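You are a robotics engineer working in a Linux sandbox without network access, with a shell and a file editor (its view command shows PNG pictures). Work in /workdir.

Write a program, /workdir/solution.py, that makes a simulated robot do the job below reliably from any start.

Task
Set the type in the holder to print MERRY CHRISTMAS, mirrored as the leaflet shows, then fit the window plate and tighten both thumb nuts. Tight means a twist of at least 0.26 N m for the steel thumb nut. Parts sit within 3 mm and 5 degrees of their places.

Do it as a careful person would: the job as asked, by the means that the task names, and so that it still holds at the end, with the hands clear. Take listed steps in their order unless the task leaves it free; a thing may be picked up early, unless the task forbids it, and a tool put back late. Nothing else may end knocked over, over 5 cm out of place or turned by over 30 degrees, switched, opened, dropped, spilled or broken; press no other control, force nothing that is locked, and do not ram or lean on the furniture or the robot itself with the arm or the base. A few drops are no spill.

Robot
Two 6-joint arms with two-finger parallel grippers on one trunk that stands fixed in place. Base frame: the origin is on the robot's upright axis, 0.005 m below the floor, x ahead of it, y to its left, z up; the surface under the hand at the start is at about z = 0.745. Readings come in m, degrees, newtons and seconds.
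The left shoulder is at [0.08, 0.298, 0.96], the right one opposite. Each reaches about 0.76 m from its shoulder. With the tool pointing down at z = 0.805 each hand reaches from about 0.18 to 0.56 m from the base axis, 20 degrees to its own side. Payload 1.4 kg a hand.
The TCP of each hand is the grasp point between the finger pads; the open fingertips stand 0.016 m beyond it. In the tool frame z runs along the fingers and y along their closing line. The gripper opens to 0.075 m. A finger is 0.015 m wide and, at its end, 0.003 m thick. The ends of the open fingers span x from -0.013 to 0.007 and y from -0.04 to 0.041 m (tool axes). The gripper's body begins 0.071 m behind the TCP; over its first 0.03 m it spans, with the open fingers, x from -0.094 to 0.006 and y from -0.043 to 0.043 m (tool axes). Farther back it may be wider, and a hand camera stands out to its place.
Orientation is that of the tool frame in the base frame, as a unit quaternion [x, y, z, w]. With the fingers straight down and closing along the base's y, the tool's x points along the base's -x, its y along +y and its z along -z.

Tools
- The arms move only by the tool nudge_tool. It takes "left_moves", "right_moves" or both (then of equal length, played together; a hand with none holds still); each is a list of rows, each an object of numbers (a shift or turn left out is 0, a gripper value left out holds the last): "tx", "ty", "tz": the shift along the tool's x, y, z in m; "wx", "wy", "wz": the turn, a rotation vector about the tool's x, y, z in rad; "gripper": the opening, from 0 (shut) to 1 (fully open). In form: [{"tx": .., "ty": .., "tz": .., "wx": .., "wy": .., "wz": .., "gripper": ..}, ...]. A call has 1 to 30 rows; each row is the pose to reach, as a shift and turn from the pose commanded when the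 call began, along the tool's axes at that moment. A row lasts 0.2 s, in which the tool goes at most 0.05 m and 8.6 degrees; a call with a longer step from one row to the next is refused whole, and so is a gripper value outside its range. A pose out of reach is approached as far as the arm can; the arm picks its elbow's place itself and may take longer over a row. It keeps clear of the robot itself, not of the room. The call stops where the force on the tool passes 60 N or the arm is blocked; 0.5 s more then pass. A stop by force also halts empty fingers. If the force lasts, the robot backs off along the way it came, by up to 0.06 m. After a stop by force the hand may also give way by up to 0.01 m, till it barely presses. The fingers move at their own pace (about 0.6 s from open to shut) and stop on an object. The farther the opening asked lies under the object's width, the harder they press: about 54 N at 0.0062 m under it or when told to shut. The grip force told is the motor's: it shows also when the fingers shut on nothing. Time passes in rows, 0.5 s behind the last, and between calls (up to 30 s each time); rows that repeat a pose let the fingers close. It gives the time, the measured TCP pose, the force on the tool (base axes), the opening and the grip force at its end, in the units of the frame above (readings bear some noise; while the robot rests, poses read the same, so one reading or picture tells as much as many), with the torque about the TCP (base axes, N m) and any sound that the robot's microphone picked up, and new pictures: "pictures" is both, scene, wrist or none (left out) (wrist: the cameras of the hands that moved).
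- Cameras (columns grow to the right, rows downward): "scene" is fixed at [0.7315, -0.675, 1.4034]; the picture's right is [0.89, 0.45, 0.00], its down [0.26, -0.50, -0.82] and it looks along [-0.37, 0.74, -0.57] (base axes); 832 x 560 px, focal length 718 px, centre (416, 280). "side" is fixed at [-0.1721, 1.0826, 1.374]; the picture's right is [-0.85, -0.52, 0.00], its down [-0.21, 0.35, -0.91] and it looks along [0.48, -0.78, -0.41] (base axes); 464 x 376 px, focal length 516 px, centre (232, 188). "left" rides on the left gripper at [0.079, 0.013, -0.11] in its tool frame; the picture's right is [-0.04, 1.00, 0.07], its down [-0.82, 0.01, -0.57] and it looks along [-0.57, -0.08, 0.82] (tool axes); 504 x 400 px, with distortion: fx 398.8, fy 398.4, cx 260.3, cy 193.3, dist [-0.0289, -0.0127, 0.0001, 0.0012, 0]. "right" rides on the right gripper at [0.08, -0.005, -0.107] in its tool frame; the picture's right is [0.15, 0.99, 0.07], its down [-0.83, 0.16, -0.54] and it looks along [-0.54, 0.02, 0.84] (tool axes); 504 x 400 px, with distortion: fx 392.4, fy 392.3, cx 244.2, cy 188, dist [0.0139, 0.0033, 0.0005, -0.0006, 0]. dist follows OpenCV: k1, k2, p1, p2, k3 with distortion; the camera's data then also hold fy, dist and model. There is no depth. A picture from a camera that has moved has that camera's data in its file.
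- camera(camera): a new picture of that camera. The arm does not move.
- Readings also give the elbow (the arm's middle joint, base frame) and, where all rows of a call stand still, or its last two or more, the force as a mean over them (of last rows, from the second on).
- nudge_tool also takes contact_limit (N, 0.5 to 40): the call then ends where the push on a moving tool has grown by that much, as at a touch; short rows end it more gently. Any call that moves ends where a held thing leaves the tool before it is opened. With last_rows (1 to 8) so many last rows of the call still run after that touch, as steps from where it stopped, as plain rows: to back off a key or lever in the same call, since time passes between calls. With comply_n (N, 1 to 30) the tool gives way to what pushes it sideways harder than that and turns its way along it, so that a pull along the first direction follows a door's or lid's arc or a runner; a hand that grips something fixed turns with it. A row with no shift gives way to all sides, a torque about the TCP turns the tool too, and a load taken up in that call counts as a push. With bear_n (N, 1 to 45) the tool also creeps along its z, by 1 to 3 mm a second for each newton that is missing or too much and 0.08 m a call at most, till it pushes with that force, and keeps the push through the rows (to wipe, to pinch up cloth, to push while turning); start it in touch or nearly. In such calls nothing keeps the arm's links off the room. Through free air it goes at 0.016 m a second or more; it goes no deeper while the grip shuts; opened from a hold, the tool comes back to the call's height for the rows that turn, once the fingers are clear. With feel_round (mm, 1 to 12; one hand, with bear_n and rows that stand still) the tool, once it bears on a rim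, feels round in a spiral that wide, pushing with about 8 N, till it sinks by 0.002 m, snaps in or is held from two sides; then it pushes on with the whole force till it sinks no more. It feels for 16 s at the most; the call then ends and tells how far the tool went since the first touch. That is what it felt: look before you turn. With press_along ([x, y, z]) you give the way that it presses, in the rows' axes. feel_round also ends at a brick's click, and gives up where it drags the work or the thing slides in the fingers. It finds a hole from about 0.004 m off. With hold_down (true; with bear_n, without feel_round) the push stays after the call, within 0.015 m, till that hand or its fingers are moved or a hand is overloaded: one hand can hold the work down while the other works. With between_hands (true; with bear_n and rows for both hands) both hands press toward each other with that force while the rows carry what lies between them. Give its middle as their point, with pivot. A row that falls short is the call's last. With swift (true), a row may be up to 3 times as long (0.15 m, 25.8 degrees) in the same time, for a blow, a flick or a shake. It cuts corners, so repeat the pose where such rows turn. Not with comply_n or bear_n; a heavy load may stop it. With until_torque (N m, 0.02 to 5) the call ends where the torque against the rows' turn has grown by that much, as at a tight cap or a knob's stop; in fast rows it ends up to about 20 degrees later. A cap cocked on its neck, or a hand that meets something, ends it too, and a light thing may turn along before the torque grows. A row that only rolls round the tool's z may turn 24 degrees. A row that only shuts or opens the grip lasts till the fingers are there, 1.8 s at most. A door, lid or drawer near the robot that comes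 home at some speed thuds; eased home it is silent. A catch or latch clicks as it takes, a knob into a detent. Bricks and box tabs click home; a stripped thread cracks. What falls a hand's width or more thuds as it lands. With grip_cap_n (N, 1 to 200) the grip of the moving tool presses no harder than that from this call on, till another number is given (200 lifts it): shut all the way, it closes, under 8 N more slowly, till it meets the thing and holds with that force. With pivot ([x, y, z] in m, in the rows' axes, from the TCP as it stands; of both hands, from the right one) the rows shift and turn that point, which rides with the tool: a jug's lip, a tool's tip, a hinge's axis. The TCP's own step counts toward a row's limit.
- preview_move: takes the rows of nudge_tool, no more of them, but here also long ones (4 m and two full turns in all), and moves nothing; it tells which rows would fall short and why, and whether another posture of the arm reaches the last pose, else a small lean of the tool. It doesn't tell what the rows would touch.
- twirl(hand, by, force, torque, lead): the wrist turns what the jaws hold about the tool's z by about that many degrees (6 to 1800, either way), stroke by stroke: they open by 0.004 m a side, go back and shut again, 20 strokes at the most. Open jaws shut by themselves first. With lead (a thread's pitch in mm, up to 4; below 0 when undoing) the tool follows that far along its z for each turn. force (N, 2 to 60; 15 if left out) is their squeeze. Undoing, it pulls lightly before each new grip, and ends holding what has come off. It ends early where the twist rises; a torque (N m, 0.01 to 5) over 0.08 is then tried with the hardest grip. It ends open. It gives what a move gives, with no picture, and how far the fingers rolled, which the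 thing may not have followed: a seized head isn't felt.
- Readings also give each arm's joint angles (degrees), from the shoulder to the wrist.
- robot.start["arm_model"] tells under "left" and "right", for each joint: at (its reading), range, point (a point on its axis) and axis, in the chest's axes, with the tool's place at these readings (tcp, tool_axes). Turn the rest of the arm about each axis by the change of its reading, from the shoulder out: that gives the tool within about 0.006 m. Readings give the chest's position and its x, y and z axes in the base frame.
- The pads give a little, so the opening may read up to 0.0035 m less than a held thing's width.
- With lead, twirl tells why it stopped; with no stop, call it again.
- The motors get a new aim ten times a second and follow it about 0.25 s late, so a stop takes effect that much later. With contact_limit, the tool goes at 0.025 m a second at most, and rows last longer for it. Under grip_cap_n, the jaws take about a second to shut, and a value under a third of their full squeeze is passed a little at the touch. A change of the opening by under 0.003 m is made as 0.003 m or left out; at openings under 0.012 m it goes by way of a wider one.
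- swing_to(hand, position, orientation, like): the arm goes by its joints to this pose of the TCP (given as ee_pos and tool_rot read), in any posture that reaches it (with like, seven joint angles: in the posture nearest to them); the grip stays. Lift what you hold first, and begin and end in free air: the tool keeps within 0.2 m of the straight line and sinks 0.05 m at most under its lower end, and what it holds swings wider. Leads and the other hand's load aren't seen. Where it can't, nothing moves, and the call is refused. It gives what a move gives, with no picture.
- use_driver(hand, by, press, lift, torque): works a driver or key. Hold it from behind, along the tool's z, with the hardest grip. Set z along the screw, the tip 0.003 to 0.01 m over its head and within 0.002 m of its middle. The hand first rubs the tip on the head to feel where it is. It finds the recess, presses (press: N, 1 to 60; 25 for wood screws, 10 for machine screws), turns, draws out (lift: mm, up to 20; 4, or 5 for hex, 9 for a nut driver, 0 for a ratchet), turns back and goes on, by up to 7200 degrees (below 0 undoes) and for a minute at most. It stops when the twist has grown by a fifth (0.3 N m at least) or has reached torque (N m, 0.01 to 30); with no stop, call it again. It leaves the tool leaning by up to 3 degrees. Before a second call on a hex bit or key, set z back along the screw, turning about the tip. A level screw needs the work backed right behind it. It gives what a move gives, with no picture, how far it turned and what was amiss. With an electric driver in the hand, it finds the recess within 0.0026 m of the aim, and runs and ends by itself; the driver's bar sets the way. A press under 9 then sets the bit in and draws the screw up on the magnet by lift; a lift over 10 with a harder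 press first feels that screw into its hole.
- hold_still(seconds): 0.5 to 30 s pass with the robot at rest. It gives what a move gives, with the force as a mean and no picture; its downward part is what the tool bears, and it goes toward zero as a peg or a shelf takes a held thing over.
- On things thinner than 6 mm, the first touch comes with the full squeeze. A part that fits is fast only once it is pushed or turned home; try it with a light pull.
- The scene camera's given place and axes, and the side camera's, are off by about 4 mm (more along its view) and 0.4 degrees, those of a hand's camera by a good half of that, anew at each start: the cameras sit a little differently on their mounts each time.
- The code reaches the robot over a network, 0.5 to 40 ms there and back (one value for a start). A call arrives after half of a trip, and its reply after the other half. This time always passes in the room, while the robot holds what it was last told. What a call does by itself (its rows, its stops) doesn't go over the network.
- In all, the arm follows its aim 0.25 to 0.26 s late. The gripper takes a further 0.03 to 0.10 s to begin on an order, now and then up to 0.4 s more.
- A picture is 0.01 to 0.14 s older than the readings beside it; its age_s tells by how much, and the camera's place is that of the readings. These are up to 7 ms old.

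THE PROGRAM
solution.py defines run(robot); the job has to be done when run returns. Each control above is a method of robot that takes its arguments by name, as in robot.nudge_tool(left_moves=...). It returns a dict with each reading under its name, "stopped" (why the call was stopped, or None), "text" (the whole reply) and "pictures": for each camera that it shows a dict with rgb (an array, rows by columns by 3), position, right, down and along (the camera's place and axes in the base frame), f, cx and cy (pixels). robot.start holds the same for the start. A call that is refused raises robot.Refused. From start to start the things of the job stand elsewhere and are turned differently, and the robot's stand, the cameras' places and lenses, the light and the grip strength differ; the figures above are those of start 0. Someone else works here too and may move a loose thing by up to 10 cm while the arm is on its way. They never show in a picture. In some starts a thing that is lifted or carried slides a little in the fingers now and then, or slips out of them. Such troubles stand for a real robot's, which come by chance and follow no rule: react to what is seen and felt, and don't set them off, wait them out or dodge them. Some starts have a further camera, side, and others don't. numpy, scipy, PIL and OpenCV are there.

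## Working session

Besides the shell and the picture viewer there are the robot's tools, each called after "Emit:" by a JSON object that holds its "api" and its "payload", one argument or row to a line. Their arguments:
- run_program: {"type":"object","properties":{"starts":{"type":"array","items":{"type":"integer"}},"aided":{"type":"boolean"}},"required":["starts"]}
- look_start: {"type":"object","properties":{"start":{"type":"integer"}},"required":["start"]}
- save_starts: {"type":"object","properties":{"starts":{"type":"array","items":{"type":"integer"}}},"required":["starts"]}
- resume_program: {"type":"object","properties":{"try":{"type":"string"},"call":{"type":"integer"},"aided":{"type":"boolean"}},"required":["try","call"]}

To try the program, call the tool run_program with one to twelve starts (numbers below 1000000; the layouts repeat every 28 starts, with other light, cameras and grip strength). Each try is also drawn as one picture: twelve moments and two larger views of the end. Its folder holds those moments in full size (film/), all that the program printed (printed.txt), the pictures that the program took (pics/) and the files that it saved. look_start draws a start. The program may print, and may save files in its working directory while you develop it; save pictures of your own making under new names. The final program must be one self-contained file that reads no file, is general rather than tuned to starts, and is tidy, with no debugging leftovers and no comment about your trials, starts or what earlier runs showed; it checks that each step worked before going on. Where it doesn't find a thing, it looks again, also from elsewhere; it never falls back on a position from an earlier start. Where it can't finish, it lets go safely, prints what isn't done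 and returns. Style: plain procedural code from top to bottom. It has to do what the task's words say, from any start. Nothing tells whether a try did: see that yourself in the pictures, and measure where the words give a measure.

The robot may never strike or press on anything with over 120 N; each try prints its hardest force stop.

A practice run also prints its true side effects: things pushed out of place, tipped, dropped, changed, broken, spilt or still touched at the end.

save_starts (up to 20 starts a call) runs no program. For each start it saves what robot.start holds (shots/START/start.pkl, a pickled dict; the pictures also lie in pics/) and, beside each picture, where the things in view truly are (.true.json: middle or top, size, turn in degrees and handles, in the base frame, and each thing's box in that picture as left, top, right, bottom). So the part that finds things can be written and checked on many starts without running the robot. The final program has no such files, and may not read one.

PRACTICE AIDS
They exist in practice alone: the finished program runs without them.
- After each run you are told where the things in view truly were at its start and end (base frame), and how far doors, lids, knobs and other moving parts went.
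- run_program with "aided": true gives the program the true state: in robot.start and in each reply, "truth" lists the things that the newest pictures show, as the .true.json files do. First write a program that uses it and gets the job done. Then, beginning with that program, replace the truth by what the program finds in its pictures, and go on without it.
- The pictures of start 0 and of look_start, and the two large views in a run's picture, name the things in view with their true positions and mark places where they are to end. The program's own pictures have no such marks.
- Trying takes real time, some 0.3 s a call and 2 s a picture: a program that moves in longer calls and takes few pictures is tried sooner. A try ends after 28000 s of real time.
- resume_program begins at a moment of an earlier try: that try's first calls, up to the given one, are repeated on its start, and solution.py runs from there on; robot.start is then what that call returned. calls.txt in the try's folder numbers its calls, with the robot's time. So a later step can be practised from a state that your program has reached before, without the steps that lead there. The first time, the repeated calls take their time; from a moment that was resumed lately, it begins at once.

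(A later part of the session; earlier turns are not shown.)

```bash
def upright(tips, yaw):
    """Tool poses straight down with the fingers' ends round given points."""
    return shift(*np.transpose(tips)) @ spin(2, yaw) @ spin(1, np.pi) @ shift(*-TIP)


def yaw_of(hand):
    return heading(tool(hand) @ spin(1, np.pi))


def stroke_ends(hand, tips):
    """The yaws at which the longest clockwise stroke round a point begins and ends."""
    yaws = np.arange(170, -171, -2) * DEG
    yaws = yaws[readings_for(hand, upright(tips, yaws))[1] > 7 * DEG]
    if len(yaws) < 45:
        raise Unfinished("a stud is out of reach")
    return yaws[0], yaws[-1]


def roll_to(hand, tips, yaw):
    """Turn the upright hand about its own axis while the fingers' ends go to a point."""
    start, first = apply(tool(hand), TIP), yaw_of(hand)
    shares = ramp(abs(yaw - first) / (7 * DEG))
    path = upright(start + np.minimum(4 * shares, 1)[:, None] * (tips - start), first + shares * (yaw - first))
    follow(hand, readings_for(hand, path)[0])


def start_nut(hand):
    """Set the held nut on the stud and turn it till the thread holds it. Tells whether it does."""
    holder, nut, arm, unit = world["holder"], arms[hand]["held"], arms[hand], world["unit"]
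    first, last = stroke_ends(hand, on_stud(hand, STUD_HEIGHT))

    def at(x, y, up):
        turned = heading(inv(holder["pose"]) @ upright(np.zeros(3), first) @ arm["hold"])
        return shift(*stud_place(-SIDE[hand], STUD_HEIGHT + up) + [x * MM, y * MM, 0]) @ spin(2, turned)

    for x, y in ((0, 0), (0, 0), (1.5, 0), (-1.5, 0), (0, 1.5), (0, -1.5)):
        carry(hand, holder["pose"] @ at(x, y, 14))
        view = see_held(hand)
        if not (view and confirm(view, holder)):
            return False
        line_up(hand, at(x, y, 2.5), (0.0005, 0.0012, 1 * DEG, 3 * DEG))
        sinks(hand, at(x, y, -3))
        roll_to(hand, apply(tool(hand), TIP) - [0, 0, 0.003], last)
        low = tool(hand)
        glide(hand, above(low, 0.008), 0.002)
        view = see_held(hand)
        if view and confirm(view, holder):
            dbg("  PULLED", (over_holder(hand) - at(0, 0, 0))[:3, 3] / MM, offset(tool(hand), low)[2] / MM)
            if over_holder(hand)[2, 3] < STUD_HEIGHT * unit + 0.003:
                glide(hand, low, 0.002)
                nut.update(stud=hand, seat=at(0, 0, -2))
                arm["held"] = None
                grip(hand, arm["width"] + 0.012)
                return True
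    return False


def see_nut(hand):
    """Look at the nut on the hand's stud. Gives its height above the plate, or None if it is not there."""
    holder, nut, view = world["holder"], nut_of(hand), look(hand)
    confirm(view, holder)
    heights = np.arange(0, 0.019, 0.0002)
    seat = shift(*stud_place(-SIDE[hand], PLATE_THICKNESS) - [0, 0, 0.002])
    shifts = (square_shifts(0.0005, 0.0005)[:, None] + heights[:, None] * UP).reshape(-1, 3)
    scores = merits([view], nut["shape"], holder["pose"] @ seat, shifts)
    height = shifts[scores.argmax(), 2]
    dbg("  NUT", scores.max(), height / MM - 2)
    nut["seat"] = above(seat, height)
    return height - 0.002 if scores.max() > 0.3 else None


def grasp_nut(hand, yaw, force):
    """Grip the nut on the hand's stud, with the fingers' ends just above the plate. Tells whether it is there."""
    roll_to(hand, on_stud(hand, PLATE_THICKNESS + 3), yaw)
    height = see_nut(hand)
    steer(hand, upright(on_stud(hand, PLATE_THICKNESS + 3), yaw), (0.0012, 0.0015, 2 * DEG, 4 * DEG), tries=2, touching=True)
    return abs(grip(hand, 0, force) - 2 * NUT_RADIUS * world["unit"]) < 0.003


def run_nut_down(hand):
    """Turn the nut with a light grip till it is on the plate and the pads slip on it."""
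    arm, home = arms[hand], on_stud(hand, PLATE_THICKNESS + 3)
    first, last = stroke_ends(hand, home)
    for _ in range(45):
        if not grasp_nut(hand, first, 6):
            break
        roll_to(hand, np.r_[home[:2], apply(tool(hand), TIP)[2] - 0.002], last)
        lag = yaw_of(hand) - last
        dbg("  stroke", lag / DEG, (arm["aim"] - arm["q"]) / DEG, (apply(tool(hand), TIP) - home) / MM)
        grip(hand, arm["width"] + 0.012)
        mark("stroke")
        if lag > 1 * DEG and nut_of(hand)["seat"][2, 3] < 0.007:
            return True
    return False


def screw_on_nuts():
    """Put a nut on each stud and run it down."""
    holder = world["holder"]
    for _ in range(14):
        hands, nuts = [hand for hand in HANDS if not nut_of(hand)], loose_things(["nut"])
        if not hands:
            return
        yaws = spin(2, np.arange(0, 360, 30) * DEG)
        plans = [(plan_move(nut, upright_grips(nut), shift(*on_stud(hand, STUD_HEIGHT)) @ yaws, hands=[hand], ignored=[holder]), nut)
                 for hand in hands for nut in nuts if nut["pose"][2, 2] > 0.995]
        plan, nut = min((one for one in plans if one[0]), key=lambda one: one[0]["cost"], default=(None, None))
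        if plan:
            hand = plan["hand"]
            if take(nut, plan) and start_nut(hand):
                mark("started")
                run_nut_down(hand)
                let_go(hand, 0.004)
                mark("down")
            elif not set_aside(hand):
                find_again(nut)
        elif not make_ready(nuts):
            find_all_again()
    raise Unfinished("the thumb nuts did not go on")


EOF
cat > dev/e6.py <<'EOF'
def run(robot):
    wake(robot)
    for h in HANDS: calibrate(h);mark('cal')
    survey();mark('survey')
    print(''.join(t['sign'] or '?' for t in things_of('block')),len(things_of('nut')),round(world['plate']['merit'],2))
    bring_holder_near();mark('near')
    set_type();mark('type');print('type')
    fit_plate();print('plate')
    screw_on_nuts();print('nuts')
    for h in HANDS: work_with(h)
    mark('end')
EOF
python dev/build.py dev/e6.py; python -m pyflakes solution.py 2>&1 | head; grep -n "holds\b" solution.py | head
```

```text
2250 lines
python3.13: No module named pyflakes
1538:    """Pick a thing up as planned. Tells whether the hand then holds it."""
1584:    """Steer the held thing to a pose in the holder's frame; the slack holds for a point of the thing."""
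1879:    """Put down what the hand holds, on a free spot. Tells whether it is then seen there."""
2113:    """Set the held nut on the stud and turn it till the thread holds it. Tells whether it does."""
```

```bash
cd /workdir && wc -l src/* && cat src/a_head.py src/b_geometry.py src/c_motion.py
```

```text
    53 src/a_head.py
   150 src/b_geometry.py
   213 src/c_motion.py
   216 src/d_vision.py
   136 src/e_shapes.py
   133 src/f_calibrate.py
   241 src/g_recognise.py
   136 src/h_survey.py
   158 src/i_plan.py
   164 src/j_handle.py
   144 src/k_arrange.py
   205 src/l_type.py
   119 src/m_plate.py
   138 src/n_nuts.py
  2206 total
"""Set the type MERRY CHRISTMAS in its holder, fit the window plate and tighten both thumb nuts."""
import contextlib
import functools
import itertools

import cv2
import numpy as np
from numpy.lib.stride_tricks import sliding_window_view
from numpy.linalg import inv, norm
from scipy.optimize import least_squares
from scipy.spatial.transform import Rotation

MM, DEG = 0.001, np.pi / 180

# The far and the near row, each from the robot's right to its left, as the leaflet shows them. * is a snowflake.
ROWS = ("*MERRY*", "CHRISTMAS")

# The robot. Both arms are reckoned with the same joint signs, from an upright upper arm and a level forearm.
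HANDS = ("left", "right")
OTHER = {"left": "right", "right": "left"}
SIDE = {"left": 1, "right": -1}
SHOULDER = {hand: np.array([0.06, 0.3 * SIDE[hand], 0.96]) for hand in HANDS}
JOINT_AXES = (2, 1, 1, 1, 0, 2)
LINKS = np.array([[0.02, 0, 0], [0, 0, 0.264], [0.245, 0, 0.06], [0, 0, -0.074], [0, 0, 0], [-0.044, 0, -0.1663]])
JOINT_RANGE = np.array([[-140, -86, -74, -176, -86, -116], [140, 116, 83, -4, 86, 116]]) * DEG
LINK_MASS = (0, 1.3, 1.0, 0.45, 0.4, 0.6)
LINK_CENTRE = np.array([[0, 0, 0], [0, 0, 0.13], [0.12, 0, 0.03], [0.04, 0, -0.074], [0, 0, -0.035], [0, 0, -0.076]])
SAG = np.array([0, 0.06, -0.03, 0.55, 0.75, 0]) * DEG
PLAY = np.array([0.14, 0.04, 0.02, 0.02, 0.04, 0.06]) * DEG
LAG = np.array([0.1, 0.1, 0.07, 0.26, 0.27, 0.26])
FRICTION = np.array([0.6, 0.55, 0.55, 0.87, 0.93, 0.9]) * DEG
LOAD_FRICTION = np.array([0, 0.12, 0.1, 0, 0, 0]) * DEG
DROOP = np.array([0, -0.029, -0.025, 0, 0, 0]) * DEG
STIFFNESS = np.array([70, 60, 70, 5, 5, 5])
ERROR_SPREAD = np.r_[0.003, 0.003, 0.012, np.array([0.2, 0.3, 0.6, 0.3, 0.4, 0.6, 4, 3, 4]) * DEG, [0.25] * 6]
MOUNT_SPREAD = np.repeat((0.002, 0.25 * DEG), 3)
FULL_OPENING, GAPE = 0.075, 0.014
TIP = np.array([0, 0, 0.016])
WEIGHTS = {"block": 0.06, "nut": 0.4, "plate": 1.3}

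# The work is reckoned in a frame in which the mat's top has this height; each arm is calibrated to that frame.
MAT_TOP = 0.748
TABLE_TOP = MAT_TOP - 0.008
TRAVEL_HEIGHT = MAT_TOP + 0.09

arms = {}
world = {}


class Unfinished(Exception):
    """A step of the job could not be done."""


# ---------------------------------------------------------------- geometry

def turn(vector):
    """Rotation matrices of rotation vectors."""
    vector = np.asarray(vector, float)
    return Rotation.from_rotvec(vector.reshape(-1, 3)).as_matrix().reshape(vector.shape[:-1] + (3, 3))


def turn_vector(matrix):
    return Rotation.from_matrix(matrix).as_rotvec()


def shift(x=0.0, y=0.0, z=0.0):
    """Poses (4 x 4) of plain shifts."""
    xyz = np.stack(np.broadcast_arrays(x, y, z), -1)
    pose = np.zeros(xyz.shape[:-1] + (4, 4)) + np.eye(4)
    pose[..., :3, 3] = xyz
    return pose


def spin(axis, angle):
    """Poses (4 x 4) of plain turns about axis 0, 1 or 2."""
    a, b = (axis + 1) % 3, (axis + 2) % 3
    pose = np.zeros(np.shape(angle) + (4, 4)) + np.eye(4)
    pose[..., a, a] = pose[..., b, b] = np.cos(angle)
    pose[..., b, a] = np.sin(angle)
    pose[..., a, b] = -np.sin(angle)
    return pose


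def pose_of(position, axes):
    pose = np.eye(4)
    pose[:3, :3], pose[:3, 3] = axes, position
    return pose


def displaced(pose, step):
    """The pose shifted by step[:3] and turned about its own origin by step[3:]."""
    return pose_of(pose[:3, 3] + step[:3], turn(step[3:]) @ pose[:3, :3])


def offset(pose, start):
    """The step that displaces start to pose."""
    return np.r_[pose[:3, 3] - start[:3, 3], turn_vector(pose[:3, :3] @ start[:3, :3].T)]


def apply(pose, points):
    return np.asarray(points) @ pose[:3, :3].T + pose[:3, 3]


def heading(pose):
    return np.arctan2(pose[..., 1, 0], pose[..., 0, 0])


def wrap(angle, period=2 * np.pi):
    return (angle + period / 2) % period - period / 2


def tool_pose(position, yaw, pitch):
    """Fingers down, closing across the direction yaw and leaning along it by pitch."""
    return shift(*position) @ spin(2, yaw) @ spin(1, np.pi - pitch)


# ---------------------------------------------------------------- the arms' kinematics

def joint_frames(hand, q):
    """The frame of each of the six joints, and last that of the tool."""
    frames, pose = [], shift(*SHOULDER[hand])
    for j in range(6):
        pose = pose @ spin(JOINT_AXES[j], q[..., j])
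        frames.append(pose)
        pose = pose @ shift(*LINKS[j])
    return frames + [pose @ spin(1, np.pi)]


def forward(hand, q):
    return joint_frames(hand, q)[-1]


def jacobian(hand, q, point=(0, 0, 0)):
    """Shift and turn of a point of the tool for each joint's turn."""
    frames = joint_frames(hand, q)
    axes = np.stack([frame[..., :3, axis] for frame, axis in zip(frames, JOINT_AXES)], -1)
    levers = (frames[-1] @ np.r_[point, 1])[..., :3, None] - np.stack([frame[..., :3, 3] for frame in frames[:6]], -1)
    return np.concatenate([np.cross(axes, levers, axis=-2), axes], -2)


def inverse(hand, pose):
    """Joint angles of tool poses; for one that is too far the arm is all but straight."""
    axes = pose[..., :3, :3] * [-1, 1, -1]
    wrist = pose[..., :3, 3] - axes @ LINKS[5] - SHOULDER[hand]
    azimuth = np.arctan2(wrist[..., 1], wrist[..., 0])
    local = spin(2, -azimuth)[..., :3, :3] @ axes
    pitch = np.arctan2(local[..., 0, 2], local[..., 2, 2])
    side = -np.arcsin(np.clip(local[..., 1, 2], -1, 1))
    roll = np.arctan2(local[..., 1, 0], local[..., 1, 1])
    out = np.hypot(wrist[..., 0], wrist[..., 1]) - LINKS[0, 0] - LINKS[3, 2] * np.sin(pitch)
    up = wrist[..., 2] - LINKS[3, 2] * np.cos(pitch)
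    upper, fore = LINKS[1, 2], norm(LINKS[2])
    cosine = (out ** 2 + up ** 2 - upper ** 2 - fore ** 2) / (2 * upper * fore)
    bend = np.arccos(np.clip(cosine, -1, np.cos(2 * DEG)))
    lift = np.arctan2(out, up) - np.arctan2(fore * np.sin(bend), upper + fore * np.cos(bend))
    elbow = bend - np.arctan2(LINKS[2, 0], LINKS[2, 2])
    return np.stack([azimuth, lift, elbow, pitch - lift - elbow, side, roll], -1)


def weight_torque(hand, q):
    """Roughly what the arm's own weight asks of each joint."""
    frames = joint_frames(hand, q)
    torque, mass, moment = np.zeros(np.shape(q)), 0.0, 0.0
    for j in range(5, 0, -1):
        mass += LINK_MASS[j]
        moment = moment + LINK_MASS[j] * (frames[j] @ np.r_[LINK_CENTRE[j], 1])[..., :2]
        lever, axis = moment - mass * frames[j][..., :2, 3], frames[j][..., :2, JOINT_AXES[j]]
        torque[..., j] = 9.81 * (lever[..., 0] * axis[..., 1] - lever[..., 1] * axis[..., 0])
    return torque


def joint_errors(hand, q, errors):
    """What the joints are off by besides their fixed offsets: their sag, and a correction in the readings that
    makes up for the wrist's offsets at the tool and fades as the elbow straightens."""
    correction = np.array([0.227 * errors[9], -0.19 * errors[10], 0.0035 - 0.035 * errors[9], 0, -0.6 * DEG, 0])
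    step = correction + np.zeros(np.shape(q))
    step[..., :3] += np.cross(correction[3:], forward(hand, q)[..., :3, 3] - [0.5, 0, MAT_TOP])
    change = np.linalg.solve(jacobian(hand, q), step[..., None])[..., 0]
    change *= 8 * DEG / np.maximum(np.abs(change).max(-1, keepdims=True), 8 * DEG)
    return change + SAG * (1 + errors[12:18]) * weight_torque(hand, q)


def true_pose(hand, q, errors):
    """Where the tool truly is at the readings q. errors: of the arm's base (6), joints (6) and sag (6)."""
    q = q + errors[6:12]
    return base_error(errors) @ forward(hand, q + joint_errors(hand, q, errors))


def base_error(errors):
    return displaced(shift(0.5, 0, MAT_TOP), errors[:6]) @ shift(-0.5, 0, -MAT_TOP)


def readings_for(hand, pose, rounds=4):
    """The joint readings at which the tool truly has these poses, and their room to the limits."""
    errors = arms[hand]["errors"]
    true = q = inverse(hand, inv(base_error(errors)) @ pose)
    for _ in range(rounds):
        q = true - joint_errors(hand, np.clip(q, *JOINT_RANGE), errors)
    q = q - errors[6:12]
    room = np.minimum(q - JOINT_RANGE[0], JOINT_RANGE[1] - q).min(-1)
    return q, np.minimum(room, true[..., 2] - JOINT_RANGE[0, 2])


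# ---------------------------------------------------------------- the hands' shape

def finger_points():
    """Points all over one finger, from its inner face at y = 0."""
    points = []
    for depth in np.r_[0:32:4, 34:91:8] * MM:
        flare = np.interp(depth, (0, 0.03, 0.05, 0.06, 0.066), (0.0055, 0.033, 0.054, 0.072, 0.094))
        thickness = np.interp(depth, (0, 0.028, 0.07), (0.002, 0.007, 0.022))
        points += [(x, y, TIP[2] - depth) for x in np.linspace(-flare, 0.006, 4 + int(flare / 0.011))
                   for y in (0, thickness)]
    return np.array(points)


FINGER = finger_points()
CORNERS = np.array(list(itertools.product((-1, 1), repeat=3)))
CAMERA_BODY = np.vstack([CORNERS * 0.577, np.eye(3), -np.eye(3)]) * [0.014, 0.02, 0.014] + [0.008, 0, -0.02]
GRIPPER_BODY = CORNERS * [0.05, 0.043, 0.015] - [0.044, 0, 0.086]


def fingers(width):
    return [(FINGER + [0, width / 2, 0]) * [1, side, 1] for side in (1, -1)]


def hand_points(hand, width):
    return np.vstack(fingers(width) + [arms[hand]["camera"][:3, 3] + CAMERA_BODY, GRIPPER_BODY])


def hand_places(hand, poses, width):
    return hand_points(hand, width) @ np.swapaxes(poses[..., :3, :3], -1, -2) + poses[..., None, :3, 3]


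def lowest(hand, poses, width=FULL_OPENING):
    return (poses[..., 2, :3] @ hand_points(hand, width).T).min(-1) + poses[..., 2, 3]


# ---------------------------------------------------------------- moving

def take_readings(reply):
    for hand in HANDS:
        arm, side = arms[hand], SIDE[hand]
        q = (np.delete(reply[hand + "_joint angles"], 2) - [0, 0, 90, 90, 90, 0]) * DEG * [-side, 1, 1, 1, side, side]
        slope = jacobian(hand, q)[:3]
        miss = reply[hand + "_ee_pos"] - forward(hand, q)[:3, 3]
        arm["q"] = q = q + slope.T @ np.linalg.solve(slope @ slope.T + 0.01 * np.eye(3), miss)
        arm["links"] = np.clip(arm.get("links", q), q - PLAY, q + PLAY)
        arm["width"] = reply[hand + "_gripper_width"]
        arm["held"] = arm.get("held") if arm["width"] > 0.002 else None
    return reply


def tool(hand):
    return true_pose(hand, arms[hand]["links"], arms[hand]["errors"])


def swing(hand, pose):
    """Go to a pose as the motors read it; this also makes the commanded pose known."""
    take_readings(world["robot"].swing_to(hand=hand, position=pose[:3, 3].tolist(),
                                          orientation=Rotation.from_matrix(pose[:3, :3]).as_quat().tolist()))
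    arms[hand].update(command=pose, aim=inverse(hand, pose))


def command(hand, joint_rows, width=None, **options):
    """Give the motors a list of aims, one for each row."""
    arm, poses = arms[hand], []
    for pose in forward(hand, np.asarray(joint_rows)):
        last = poses[-1] if poses else arm["command"]
        step = offset(pose, last)
        parts = 1 + int(max(norm(step[:3]) / 0.049, norm(step[3:]) / (8.4 * DEG)))
        poses += [displaced(last, step * (k + 1) / parts) for k in range(parts)]
    while poses:
        back, rows = inv(arm["command"]), []
        while poses and len(rows) < 30:
            step = offset(back @ poses[0], np.eye(4))
            if norm(step[3:]) > 2.0:
                break
            rows.append(dict(zip(("tx", "ty", "tz", "wx", "wy", "wz"), step.round(7).tolist())))
            arm["command"] = poses.pop(0)
        if width is not None:
            rows[0]["gripper"] = float(np.clip(width / FULL_OPENING, 0, 1))
        reply = take_readings(world["robot"].nudge_tool(**{hand + "_moves": rows}, **options))
        if reply["stopped"] or "out of reach" in reply["text"]:
            arm.update(command=forward(hand, arm["q"]), aim=arm["q"])
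            with contextlib.suppress(world["robot"].Refused):
                swing(hand, arm["command"])
            return reply
    arm["aim"] = np.array(joint_rows[-1])
    return reply


def dead_band(hand, q):
    """The middle and the half width of the band of aims in which friction keeps each joint still."""
    arm, load = arms[hand], weight_torque(hand, q)
    back, forth = arm["drag"]
    middle = DROOP * load + (back + forth) / 2
    if arm["held"]:
        middle += WEIGHTS[arm["held"]["kind"]] * jacobian(hand, q, arm["hold"][:3, 3])[..., 2, :] / STIFFNESS
    return middle, FRICTION + LOAD_FRICTION * np.abs(load) + (forth - back) / 2


def follow(hand, path, width=None):
    """Lead the joints along a path, one point a row, aiming ahead by their friction and lag."""
    path = np.vstack([arms[hand]["q"], path])
    speed = np.gradient(np.vstack([path[0], path, path[-1]]), axis=0)[1:-1] / 0.2
    middle, friction = dead_band(hand, path)
    rows = path + middle + friction * np.tanh(speed / (0.1 * DEG)) + LAG * speed
    return command(hand, np.clip(np.vstack([rows, path[-1] + middle[-1]]), *JOINT_RANGE), width)


def grip(hand, width, force=200):
    """Open or shut the fingers while the arm stays as it is."""
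    command(hand, [arms[hand]["aim"]] * 3, width, grip_cap_n=force)
    return arms[hand]["width"]


def miss_of(hand, links, goal, point):
    there = shift(*point)
    return offset(goal @ there, true_pose(hand, links, arms[hand]["errors"]) @ there)


def step_to(hand, goal, slack, point=TIP, pace=0.006, width=None):
    """One short move. The big joints stick and slip, so it uses as few of them as the slack allows.

    slack: how far the point may end off sideways and in height, and the tool in tilt and in yaw."""
    arm, allowed = arms[hand], np.repeat(slack, (2, 1, 2, 1))
    for big in ((), (1,), (0,), (0, 1), (1, 2), (0, 1, 2)):
        joints, links = list(big) + [3, 4, 5], arm["links"].copy()
        for _ in range(3):
            slope = jacobian(hand, links + arm["errors"][6:12], point)[:, joints] / allowed[:, None]
            pull = slope.T @ (miss_of(hand, links, goal, point) / allowed)
            links[joints] += np.linalg.solve(slope.T @ slope + 100 * np.eye(len(joints)), pull)
        if np.abs(miss_of(hand, links, goal, point) / allowed).max() < 0.8:
            break
    change = links - arm["links"]
    start, moving = arm["q"], np.abs(change) > 0.03 * DEG
    target = np.clip(np.where(moving, links + PLAY * np.sign(change), start), *JOINT_RANGE)
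    rows = 1 + int(max(norm(miss_of(hand, arm["links"], goal, point)[:3]), 0.1 * np.abs(change).max()) / pace)
    follow(hand, np.linspace(start, target, rows + 1)[1:], width)
    return target - start, arm["q"] - start


def steer(hand, goal, slack, point=TIP, tries=6, touching=False):
    """Bring the tool to a pose close by. What it learns of the joints' friction is kept unless it touches something."""
    arm, drag = arms[hand], arms[hand]["drag"]
    for count in range(tries + 1):
        there = np.all(np.abs(miss_of(hand, arm["links"], goal, point)) < np.repeat(slack, (2, 1, 2, 1)))
        dbg("   steer", miss_of(hand, arm["links"], goal, point) / np.repeat((MM, DEG), 3))
        if there or count == tries:
            arm["drag"] = drag if touching else arm["drag"]
            return there
        wanted, got = step_to(hand, goal, slack, point)
        short = np.clip(wanted - got, -0.4 * DEG, 0.4 * DEG) * [wanted < -0.05 * DEG, wanted > 0.05 * DEG]
        arm["drag"] = np.clip(arm["drag"] + 0.3 * short, -0.6 * DEG, 0.6 * DEG)


def raised(hand, pose):
    """The pose lifted clear of everything on the table; far out, it also comes a little nearer."""
    lift = max(TRAVEL_HEIGHT - lowest(hand, pose), 0)
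    inward = (SHOULDER[hand] - pose[:3, 3]) * [1, 1, 0]
    poses = shift(*(np.linspace(0, lift, 6)[:, None] * inward / norm(inward) + [0, 0, lift]).T) @ pose
    return poses[np.minimum(readings_for(hand, poses)[1], 10 * DEG).argmax()]


def travel(hand, goal, width=None):
    """Up, across above the things, and down to the goal."""
    arm, start = arms[hand], tool(hand)
    up = readings_for(hand, np.linspace(start, raised(hand, start), 4))[0]
    down = readings_for(hand, np.linspace(raised(hand, goal), goal, 4))[0]
    across = np.linspace(up[-1], down[0], 12)[1:-1]
    poses = true_pose(hand, across, arm["errors"])
    points = hand_places(hand, poses, FULL_OPENING)
    if arm["held"]:
        points = np.hstack([points, [apply(pose @ arm["hold"], arm["held"]["shape"]["corners"]) for pose in poses]])
    lift = np.maximum(TRAVEL_HEIGHT - points[..., 2], 1.3 * (0.015 - leaflet_room(points)) if "leaflet" in world else 0)
    across[:, 1] -= np.maximum(lift / np.maximum(norm((points - SHOULDER[hand])[..., :2], axis=2), 0.2), 0).max(1)
    path = np.clip(np.vstack([arm["q"], up[1:], across, down]), *JOINT_RANGE)
    poses = forward(hand, path)
    steps = np.array([offset(b, a) for a, b in zip(poses, poses[1:])])
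    effort = np.max([norm(steps[:, :3] / [0.04, 0.04, 0.02], axis=1), norm(steps[:, 3:], axis=1) / (6.5 * DEG),
                     np.abs(np.diff(path, axis=0)).max(1) / (8 * DEG)], axis=0)
    effort = np.r_[0, np.cumsum(effort + 1e-6)]
    rows = np.arange(int(effort[-1]) + 3)
    progress = np.cumsum(np.minimum(np.minimum(rows + 1, rows[::-1] + 0.4), 3))
    progress *= effort[-1] / progress[-1]
    follow(hand, np.array([np.interp(progress, effort, joint) for joint in path.T]).T, width)
    arm["links"] = arm["q"]


def rest_pose(hand):
    return tool_pose((0.24, 0.53 * SIDE[hand], 0.92), 40 * DEG * SIDE[hand], 10 * DEG)


def work_with(hand):
    """Get the other hand out of the way."""
    other = OTHER[hand]
    if norm(offset(rest_pose(other), tool(other))[:3]) > 0.05:
        travel(other, rest_pose(other))


def wake(robot):
    world.clear()
    world.update(robot=robot, unit=1.03 * MM, things=[], reserved=[], sightings=[])
    for hand in HANDS:
        picture = robot.start["pictures"][hand]
        axes = Rotation.from_matrix(np.c_[picture["right"], picture["down"], picture["along"]]).as_matrix()
        read = pose_of(robot.start[hand + "_ee_pos"], Rotation.from_quat(robot.start[hand + "_tool_rot"]).as_matrix())
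        mount = inv(read) @ pose_of(picture["position"], axes)
        arms[hand] = {"mount": mount, "camera": mount, "errors": np.zeros(18), "drag": np.zeros((2, 6)),
                      "optics": optics_of(picture)}
    for hand in HANDS:
        swing(hand, rest_pose(hand))
    take_readings(robot.hold_still(seconds=0.5))
```

```bash
cd /workdir && cat src/d_vision.py src/e_shapes.py
```

```text
# ---------------------------------------------------------------- pictures

def optics_of(picture):
    lens = [[picture["f"], 0, picture["cx"] - 0.5], [0, picture.get("fy", picture["f"]), picture["cy"] - 0.5], [0, 0, 1]]
    return {"lens": np.array(lens), "dist": np.array(picture.get("dist", np.zeros(5)), float),
            "free": np.pad(np.ones(np.subtract(picture["rgb"].shape[:2], 6), np.float32), 3)}


def view_of(picture, pose):
    """A picture with its lens, its place and its brightness slopes."""
    rgb = picture["rgb"].astype(np.float32)
    soft = cv2.GaussianBlur(rgb, (0, 0), 0.8)
    level = np.sqrt((cv2.blur(rgb.mean(2), (21, 21)) + 10) / 100)[..., None]
    return dict(optics_of(picture), pose=pose, rgb=cv2.GaussianBlur(rgb, (0, 0), 0.5),
                du=cv2.Sobel(soft, -1, 1, 0) / (8 * level), dv=cv2.Sobel(soft, -1, 0, 1) / (8 * level))


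def blot(mask, pixels):
    outline = cv2.convexHull(pixels.round().astype(np.int32))
    cv2.fillConvexPoly(mask, outline, 0)
    cv2.polylines(mask, [outline], True, 0, 9)


def past_fingers(hand, width):
    """The part of a hand's picture that the hand itself leaves free."""
    view = dict(arms[hand]["optics"], pose=arms[hand]["camera"])
    free = view["free"].copy()
    for points in fingers(width) + [CORNERS * [0.05, 0.06, 0.01] - [0.043, 0, 0.079]]:
        blot(free, project(view, points))
    return free


def look(hand):
    arm = arms[hand]
    view = view_of(world["robot"].camera(camera=hand)["pictures"][hand], tool(hand) @ arm["camera"])
    return dict(view, free=past_fingers(hand, arm["width"]), hand=hand, links=arm["links"])


def project(view, points):
    """Pixels of points; those behind or far beside the camera land outside the picture."""
    local = (points - view["pose"][:3, 3]) @ view["pose"][:3, :3]
    depth = np.maximum(local[..., 2], 1e-4)
    x, y = np.clip(local[..., 0] / depth, -1.1, 1.1), np.clip(local[..., 1] / depth, -1.1, 1.1)
    k1, k2, p1, p2, _ = view["dist"]
    r2 = x * x + y * y
    bulge = 1 + r2 * (k1 + k2 * r2)
    x, y = x * bulge + 2 * p1 * x * y + p2 * (r2 + 2 * x * x), y * bulge + p1 * (r2 + 2 * y * y) + 2 * p2 * x * y
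    lens = view["lens"]
    return np.stack([x * lens[0, 0] + lens[0, 2], y * lens[1, 1] + lens[1, 2]], -1)


def sight_lines(view, pixels):
    flat = cv2.undistortPoints(np.asarray(pixels, float).reshape(-1, 1, 2), view["lens"], view["dist"])[:, 0]
    return np.c_[flat, np.ones(len(flat))] @ view["pose"][:3, :3].T


def sample(image, pixels):
    """The image's values at pixels, 0 outside it."""
    flat = pixels.reshape(-1, 2).astype(np.float32)
    padded = np.zeros((len(flat) // 1024 + 1, 1024, 2), np.float32)
    padded.reshape(-1, 2)[:len(flat)] = flat
    values = cv2.remap(image, padded, None, cv2.INTER_LINEAR).reshape((-1,) + image.shape[2:])
    return values[:len(flat)].reshape(pixels.shape[:-1] + image.shape[2:])


def redness(rgb):
    """Above 0 for wood, well below 0 for the mat."""
    return (rgb[..., 0] - rgb[..., 1]) / (rgb[..., 0] + rgb[..., 1] + 10)


def level_grid(low, high, z, step):
    """Points of a level plane: x grows with the row, y with the column."""
    x, y = np.meshgrid(np.arange(low[0], high[0], step), np.arange(low[1], high[1], step), indexing="ij")
    return np.stack([x, y, np.full_like(x, z)], -1)


def behind(eye, points, boxes, slack=0.2 * MM):
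    """Which points are hidden from the eye by boxes (pairs of corners), all in one frame."""
    pace = (1 / (points - eye + 1e-12)).T
    a, b = (boxes[:, 0] + slack - eye)[..., None] * pace, (boxes[:, 1] - slack - eye)[..., None] * pace
    enter, leave = np.minimum(a, b).max(1), np.maximum(a, b).min(1)
    return ((enter < leave) & (enter < 1) & (leave > 0)).any(0)


def in_sight(view, shape, pose, covers=()):
    """The edge points of a shape at pose that the view shows. covers: (boxes, pose) of things in the way."""
    eye = view["pose"][:3, 3]
    own_eye, edges = apply(inv(pose), eye), shape["edges"]
    towards = own_eye - edges[:, :3]
    facing = (towards * edges[:, 6:9]).sum(1) >= 0.17 * norm(towards, axis=1) * norm(edges[:, 6:9], axis=1)
    edges = edges[facing & (sample(view["free"], project(view, apply(pose, edges[:, :3]))) > 0.99)]
    edges = edges[~behind(own_eye, edges[:, :3], shape["boxes"])]
    for boxes, place in covers:
        back = inv(place)
        edges = edges[~behind(apply(back, eye), apply(back @ pose, edges[:, :3]), boxes, -0.7 * MM)]
    return edges


def edge_pixels(view, edges, pose):
    """Points, pixels and pixel normals (to the darker side, if one is known) of edge points."""
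    points = apply(pose, edges[:, :3])
    pixels = project(view, points)
    along = project(view, points + 1e-4 * edges[:, 3:6] @ pose[:3, :3].T) - pixels
    return points, pixels, along[:, ::-1] * [-1, 1] / (norm(along, axis=1)[:, None] + 1e-12)


def edge_strength(view, pixels, normals, signed):
    """How strong an edge runs through each pixel across its normal."""
    du, dv = sample(view["du"], pixels), sample(view["dv"], pixels)
    nu, nv = normals[..., :1].astype(np.float32), normals[..., 1:].astype(np.float32)
    across, along = du * nu + dv * nv, du * nv - dv * nu
    size = np.sqrt(np.einsum("...k,...k", across, across) / 2.5)
    return np.where(signed, -across[..., 0], size), np.sqrt(np.einsum("...k,...k", along, along) / 2.5)


def edge_merit(view, pixels, normals, signed):
    across, along = edge_strength(view, pixels, normals, signed)
    clear = np.maximum(across - 1.5 * along - 0.4, 0)
    return clear / (clear + 1.5)


def merits(views, shape, pose, shifts, covers=()):
    """How well (0 to 1) the shape's edges are borne out at the pose moved by each of the shifts."""
    total, count = np.zeros(len(shifts)), 0.1 * len(shape["edges"])
    for view in views:
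        edges = in_sight(view, shape, pose, covers)
        if len(edges):
            points, _, normals = edge_pixels(view, edges, pose)
            pixels = project(view, points + shifts[:, None])
            total += edge_merit(view, pixels, normals, edges[:, 6:9].any(1)).sum(1)
            count += len(edges)
    return total / count


def merit(views, shape, pose, covers=()):
    return merits(views, shape, pose, np.zeros((1, 3)), covers)[0]


def edge_matches(view, edges, pose, reach):
    """Points and normals of edge points, the picture's edge nearest to each, and the weight of that match."""
    points, pixels, normals = edge_pixels(view, edges, pose)
    steps = np.arange(-reach - 0.5, reach + 0.6, 0.5)
    line = pixels[:, None] + steps[:, None] * normals[:, None]
    across, along = edge_strength(view, line, normals[:, None], edges[:, 6:9].any(1)[:, None])
    left, middle, right = across[:, :-2], across[:, 1:-1], across[:, 2:]
    clear = np.maximum(middle - along[:, 1:-1] - 0.4, 0) * ((middle >= left) & (middle > right))
    best = (np.sqrt(clear) * np.exp(-(steps[1:-1] / reach) ** 2)).argmax(1)
    left, middle, right, clear = (a[np.arange(len(best)), best] for a in (left, middle, right, clear))
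    found = steps[best + 1] + 0.25 * np.clip((right - left) / np.maximum(2 * middle - left - right, 1e-6), -1, 1)
    return points, normals, pixels + found[:, None] * normals, clear / (clear + 2.5)


def fit(views, shape, pose, spread, reaches=(4, 2.5, 1.5), covers=(), axes=np.eye(3), prior=None):
    """Refine a pose on the edges in the views. spread: how far it may be off, in shift and turn about axes.

    Gives the pose and the information matrix that the pictures alone lend it."""
    prior = pose if prior is None else prior
    frame = np.kron(np.eye(2), axes)
    firmness = frame @ np.diag(1 / np.square(spread)) @ frame.T
    information = np.zeros((6, 6))
    for reach in reaches:
        seen = [(view, in_sight(view, shape, pose, covers)) for view in views]
        matches = [(view, edges[:, :3]) + edge_matches(view, edges, pose, reach)[1:] for view, edges in seen if len(edges)]
        for _ in range(3):
            information, pull = np.zeros((6, 6)), firmness @ offset(prior, pose)
            for view, own, normals, found, weight in matches:
                points = apply(pose, own)
                pixels = project(view, points + 1e-5 * np.eye(4, 3)[:, None])
                slope = ((pixels[:3] - pixels[3]) * normals).sum(2).T / 1e-5
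                slope = np.c_[slope, np.cross(points - pose[:3, 3], slope)]
                miss = ((found - pixels[3]) * normals).sum(1)
                trust = weight / (1 + (miss / (0.4 * reach)) ** 2) / 0.7 ** 2
                information += (slope * trust[:, None]).T @ slope
                pull += slope.T @ (trust * miss)
            pose = displaced(pose, np.linalg.solve(information + firmness, pull))
    return pose, information


def edge_line(start, end, step, face=(0, 0, 0)):
    """Edge points: place, direction and, where the face to its left is the brighter one, that face's normal."""
    start, end = np.array(start, float), np.array(end, float)
    length = norm(end - start) + 1e-9
    count = max(1, round(length / step))
    places = start + (np.arange(count)[:, None] + 0.5) / count * (end - start)
    return np.c_[places, np.tile(np.r_[(end - start) / length, face], (count, 1))]


def edge_loop(corners, z, step, face=(0, 0, 0)):
    return np.vstack([edge_line((*a, z), (*b, z), step, face) for a, b in zip(corners, corners[1:] + corners[:1])])


def rectangle(half_x, half_y, y=0.0):
    return [(-half_x, y - half_y), (half_x, y - half_y), (half_x, y + half_y), (-half_x, y + half_y)]


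def circle(radius, count, x=0.0):
    return [(x + radius * np.cos(a), radius * np.sin(a)) for a in np.arange(count) * 2 * np.pi / count]


def box(half_x, half_y, bottom, top, x=0.0, y=0.0):
    return np.array([[x - half_x, y - half_y, bottom], [x + half_x, y + half_y, top]])


def shape_of(edges, boxes, unit):
    boxes = np.array(boxes) * unit
    corners = np.vstack([(low + high) / 2 + CORNERS * (high - low) / 2 for low, high in boxes])
    middle = (corners.min(0) + corners.max(0)) / 2
    return {"edges": np.vstack(edges) * np.r_[[unit] * 3, [1] * 6], "boxes": boxes, "corners": corners, "middle": middle,
            "radius": norm(corners - middle, axis=1).max()}


def square_shifts(reach, step):
    line = np.arange(-round(reach / step), round(reach / step) + 1) * step
    return np.array([(x, y, 0) for x in line for y in line])


# ---------------------------------------------------------------- the parts' shapes, in 260ths of the holder's length

UP = (0, 0, 1)
HOLDER_HEIGHT, POCKET_DEPTH, STUD_X, STUD_HEIGHT = 19.5, 6.5, 115, 18.5
POCKET_ENDS, POCKET_Y, BLOCK_WIDTH = (61.8, 79.3), (21, -21), 17
PLATE_THICKNESS, NUT_RADIUS, NUT_HEIGHT, FACE_HEIGHT = 4, 13, 10, 28.5

# The mirrored type faces: stroke width, half width and half height of the face, and strokes as x, y, x, y, ...
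FACES = {
    "A": (2.1, 9, 6.1, [(-5.1, -7, 0, 7, 5.1, -7), (-3, -2, 3, -2)]),
    "C": (2.2, 9, 9, [(-4.6, 3.4, -2.3, 5.2, 1, 5.4, 3.4, 4.2, 4.6, 1.4, 4.6, -1.4, 3.4, -4.2, 1, -5.4, -2.3, -5.2,
                       -4.6, -3.4)]),
    "E": (2.6, 5.4, 6.7, [(-6, 5.8, 6, 5.8), (-6, -5.8, 6, -5.8), (4, -6, 4, 6), (-3.7, 0, 4, 0)]),
    "H": (2.5, 9, 6.2, [(-4, -7, -4, 7), (4, -7, 4, 7), (-4, 0.2, 4, 0.2)]),
    "I": (2.9, 9, 7.1, [(0, -7, 0, 7)]),
    "M": (1.5, 9, 7, [(-3.7, -7, -3.7, 7), (3.7, -7, 3.7, 7), (-3.4, 7, 0, -6.3, 3.4, 7)]),
    "R": (2.3, 9, 6.2, [(4.1, -7, 4.1, 7), (4, 5.4, -1.8, 5.5, -4.3, 3.7, -4.3, 1.3, -2, -0.6, 4, -0.4),
                        (-1.3, -0.8, -5.2, -7)]),
    "S": (2.4, 9, 9, [(-4, 4.5, -1.3, 6, 2, 5.8, 4.1, 4, 3.6, 1.4, -4, -0.9, -4.7, -4, -2.1, -5.8, 2.3, -5.7, 4.5, -3.9)]),
    "T": (2.8, 5.8, 7, [(-6, 6.1, 6, 6.1), (0, -7, 0, 6)]),
    "Y": (2.5, 9, 6.8, [(-4.9, 7, 0, -1, 4.9, 7), (0, -1, 0, -7)]),
    "*": (1.2, 9, 9, [(0, 0, 0, 6.9), (-2, 6.05, 0, 4.15, 2, 6.05)]),
}


def holder_shape(unit):
    """Origin in the middle of the top face, y toward the short pocket."""
    edges = [edge_loop(rectangle(130, 42), 0, 4), edge_loop(rectangle(130, 42), -HOLDER_HEIGHT, 8)]
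    for half_length, y in zip(POCKET_ENDS, POCKET_Y):
        edges += [edge_loop(rectangle(half_length, 13.2, y)[::-1], 0, 4, UP),
                  edge_loop(rectangle(half_length, 13.2, y), -POCKET_DEPTH, 6, UP)]
    boxes = [box(130, 42, -HOLDER_HEIGHT, -POCKET_DEPTH), box(130, 7.8, -HOLDER_HEIGHT, 0)]
    for side in (1, -1):
        boxes += [box(130, 3.9, -HOLDER_HEIGHT, 0, 0, side * 38.1), box(25.35, 42, -HOLDER_HEIGHT, 0, side * 104.65),
                  box(34.1, 21, -HOLDER_HEIGHT, 0, side * 95.9, 21), box(3, 3, -1, STUD_HEIGHT, side * STUD_X)]
    return shape_of(edges, boxes, unit)


def plate_shape(unit):
    """Origin in the middle of the lower face, y toward the short window."""
    side = [(97.5, -40), (97.5, -17), (134, -17), (134, 17), (97.5, 17), (97.5, 40)]
    edges = [edge_loop(circle(3.5, 10, x), PLATE_THICKNESS, 3) for x in (STUD_X, -STUD_X)]
    for z, step in ((PLATE_THICKNESS, 4), (0, 8)):
        edges += [edge_loop(corners, z, step) for corners in
                  (side + [(-x, -y) for x, y in side], rectangle(81.5, 10.7, -21), rectangle(64, 10.7, 21))]
    parts = [(81.5, 10.3, 0, 0)]
    for s in (1, -1):
        parts += [(97.5, 4.15, 0, s * 35.85), (8, 40, s * 89.5, 0), (16.75, 20, s * 80.75, 20), (26.25, 17, s * 107.75, 0)]
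    return shape_of(edges, [box(a, b, 0, PLATE_THICKNESS, x, y) for a, b, x, y in parts], unit)


def nut_shape(unit):
    """Origin in the middle of the lower face."""
    edges = [edge_loop(circle(NUT_RADIUS, 40), NUT_HEIGHT, 9), edge_loop(circle(3, 14)[::-1], NUT_HEIGHT, 9, UP)]
    return shape_of(edges, [box(NUT_RADIUS * np.cos(a), NUT_RADIUS * np.sin(a), 0, NUT_HEIGHT)
                            for a in np.array([22, 45, 68]) * DEG], unit)


@functools.cache
def ink(sign):
    """A type face as seen from above: 20 x 20 units, ten pixels to the unit, rows along its y."""
    width, half_width, half_height, strokes = FACES[sign]
    image = np.zeros((201, 201), np.uint8)
    for stroke, angle in itertools.product(strokes, np.arange(6 if sign == "*" else 1) * 60 * DEG):
        corners = np.reshape(stroke, (-1, 2)) @ spin(2, angle)[:2, :2]
        cv2.polylines(image, [np.int32(corners * 10 + 100.5)], False, 1, round(width * 10 - 0.5))
    away = np.abs(np.arange(-100, 101)) / 10
    return image * (away <= half_width) * (away[:, None] <= half_height)


@functools.cache
def block_shape(unit, sign=None):
    """Origin in the middle of the foot's sole, y toward the letter's head."""
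    edges = [edge_loop(rectangle(8.5, 12.5), z, 2.5) for z in (0, 5.7)] + [edge_loop(rectangle(8.25, 9.3), 27.8, 1.5)]
    for y in (1, -1):
        edges.append(edge_line((-8.5, 9.4 * y, 5.7), (8.5, 9.4 * y, 5.7), 2.5))
        for x in (8.5, -8.5):
            edges += [edge_line((x, 9.4 * y, 6.5), (x, 9.4 * y, 26.5), 2), edge_line((x, 12.5 * y, 0), (x, 12.5 * y, 5.7), 2)]
    for outline in cv2.findContours(ink(sign), cv2.RETR_LIST, cv2.CHAIN_APPROX_NONE)[0] if sign else ():
        edges.append(edge_loop((outline[::15, 0] / 10 - 10).tolist(), FACE_HEIGHT, 9, UP))
    return shape_of(edges, [box(8.5, 12.5, 0, 5.7), box(8.5, 9.4, 0, 27.8)], unit)


def battens_shape(unit):
    """The two battens under the plate, in its frame."""
    return shape_of([np.zeros((0, 9))], [box(9, 50, -10, 0, x) for x in (86, -86)], unit)


def thing_of(kind, pose, sign=None):
    unit = world["unit"]
    shape = block_shape(unit, sign) if kind == "block" else \
        {"holder": holder_shape, "plate": plate_shape, "battens": battens_shape, "nut": nut_shape}[kind](unit)
    return {"kind": kind, "sign": sign, "shape": shape, "pose": pose}


def middle_of(thing):
    return apply(thing["pose"], thing["shape"]["middle"])


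def top_edges(thing):
    edges = thing["shape"]["edges"]
    return edges[edges[:, 2] > edges[:, 2].max() - 0.0012]


def whole_shape(thing):
    """A thing's edges and boxes; the holder's go together with those of what sits in it."""
    edges, boxes = [thing["shape"]["edges"]], [thing["shape"]["boxes"]]
    for other in seated_things() if thing["kind"] == "holder" else ():
        seat = other["seat"]
        edges.append((top_edges(other).reshape(-1, 3) @ seat[:3, :3].T).reshape(-1, 9) + np.r_[seat[:3, 3], np.zeros(6)])
        boxes.append(np.sort(apply(seat, other["shape"]["boxes"]), axis=1))
    return dict(thing["shape"], edges=np.vstack(edges), boxes=np.vstack(boxes))


def covers_for(thing):
    """The other things that may hide a part of this one."""
    others = [other for other in world["things"] if other is not thing and not ("seat" in other and thing["kind"] == "holder")]
    return [(other["shape"]["boxes"], other["pose"]) for other in others
            if norm(middle_of(other) - middle_of(thing)) < thing["shape"]["radius"] + other["shape"]["radius"] + 0.07]


def off_mat(points):
    """How far points lie outside the mat's outline (below 0: inside)."""
    return (np.abs(apply(inv(world["mat"]), points))[..., :2] - world["mat size"]).max(-1)


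def floor_at(points):
    return np.where(off_mat(points) < 0, MAT_TOP, TABLE_TOP)


def resting(shape, axes, place, floor):
    """The pose with these axes whose middle is over the place and whose lowest corner is on the floor."""
    x, y, _ = place - axes[:3, :3] @ shape["middle"]
    return pose_of((x, y, floor - (shape["corners"] @ axes[2, :3]).min()), axes[:3, :3])
```

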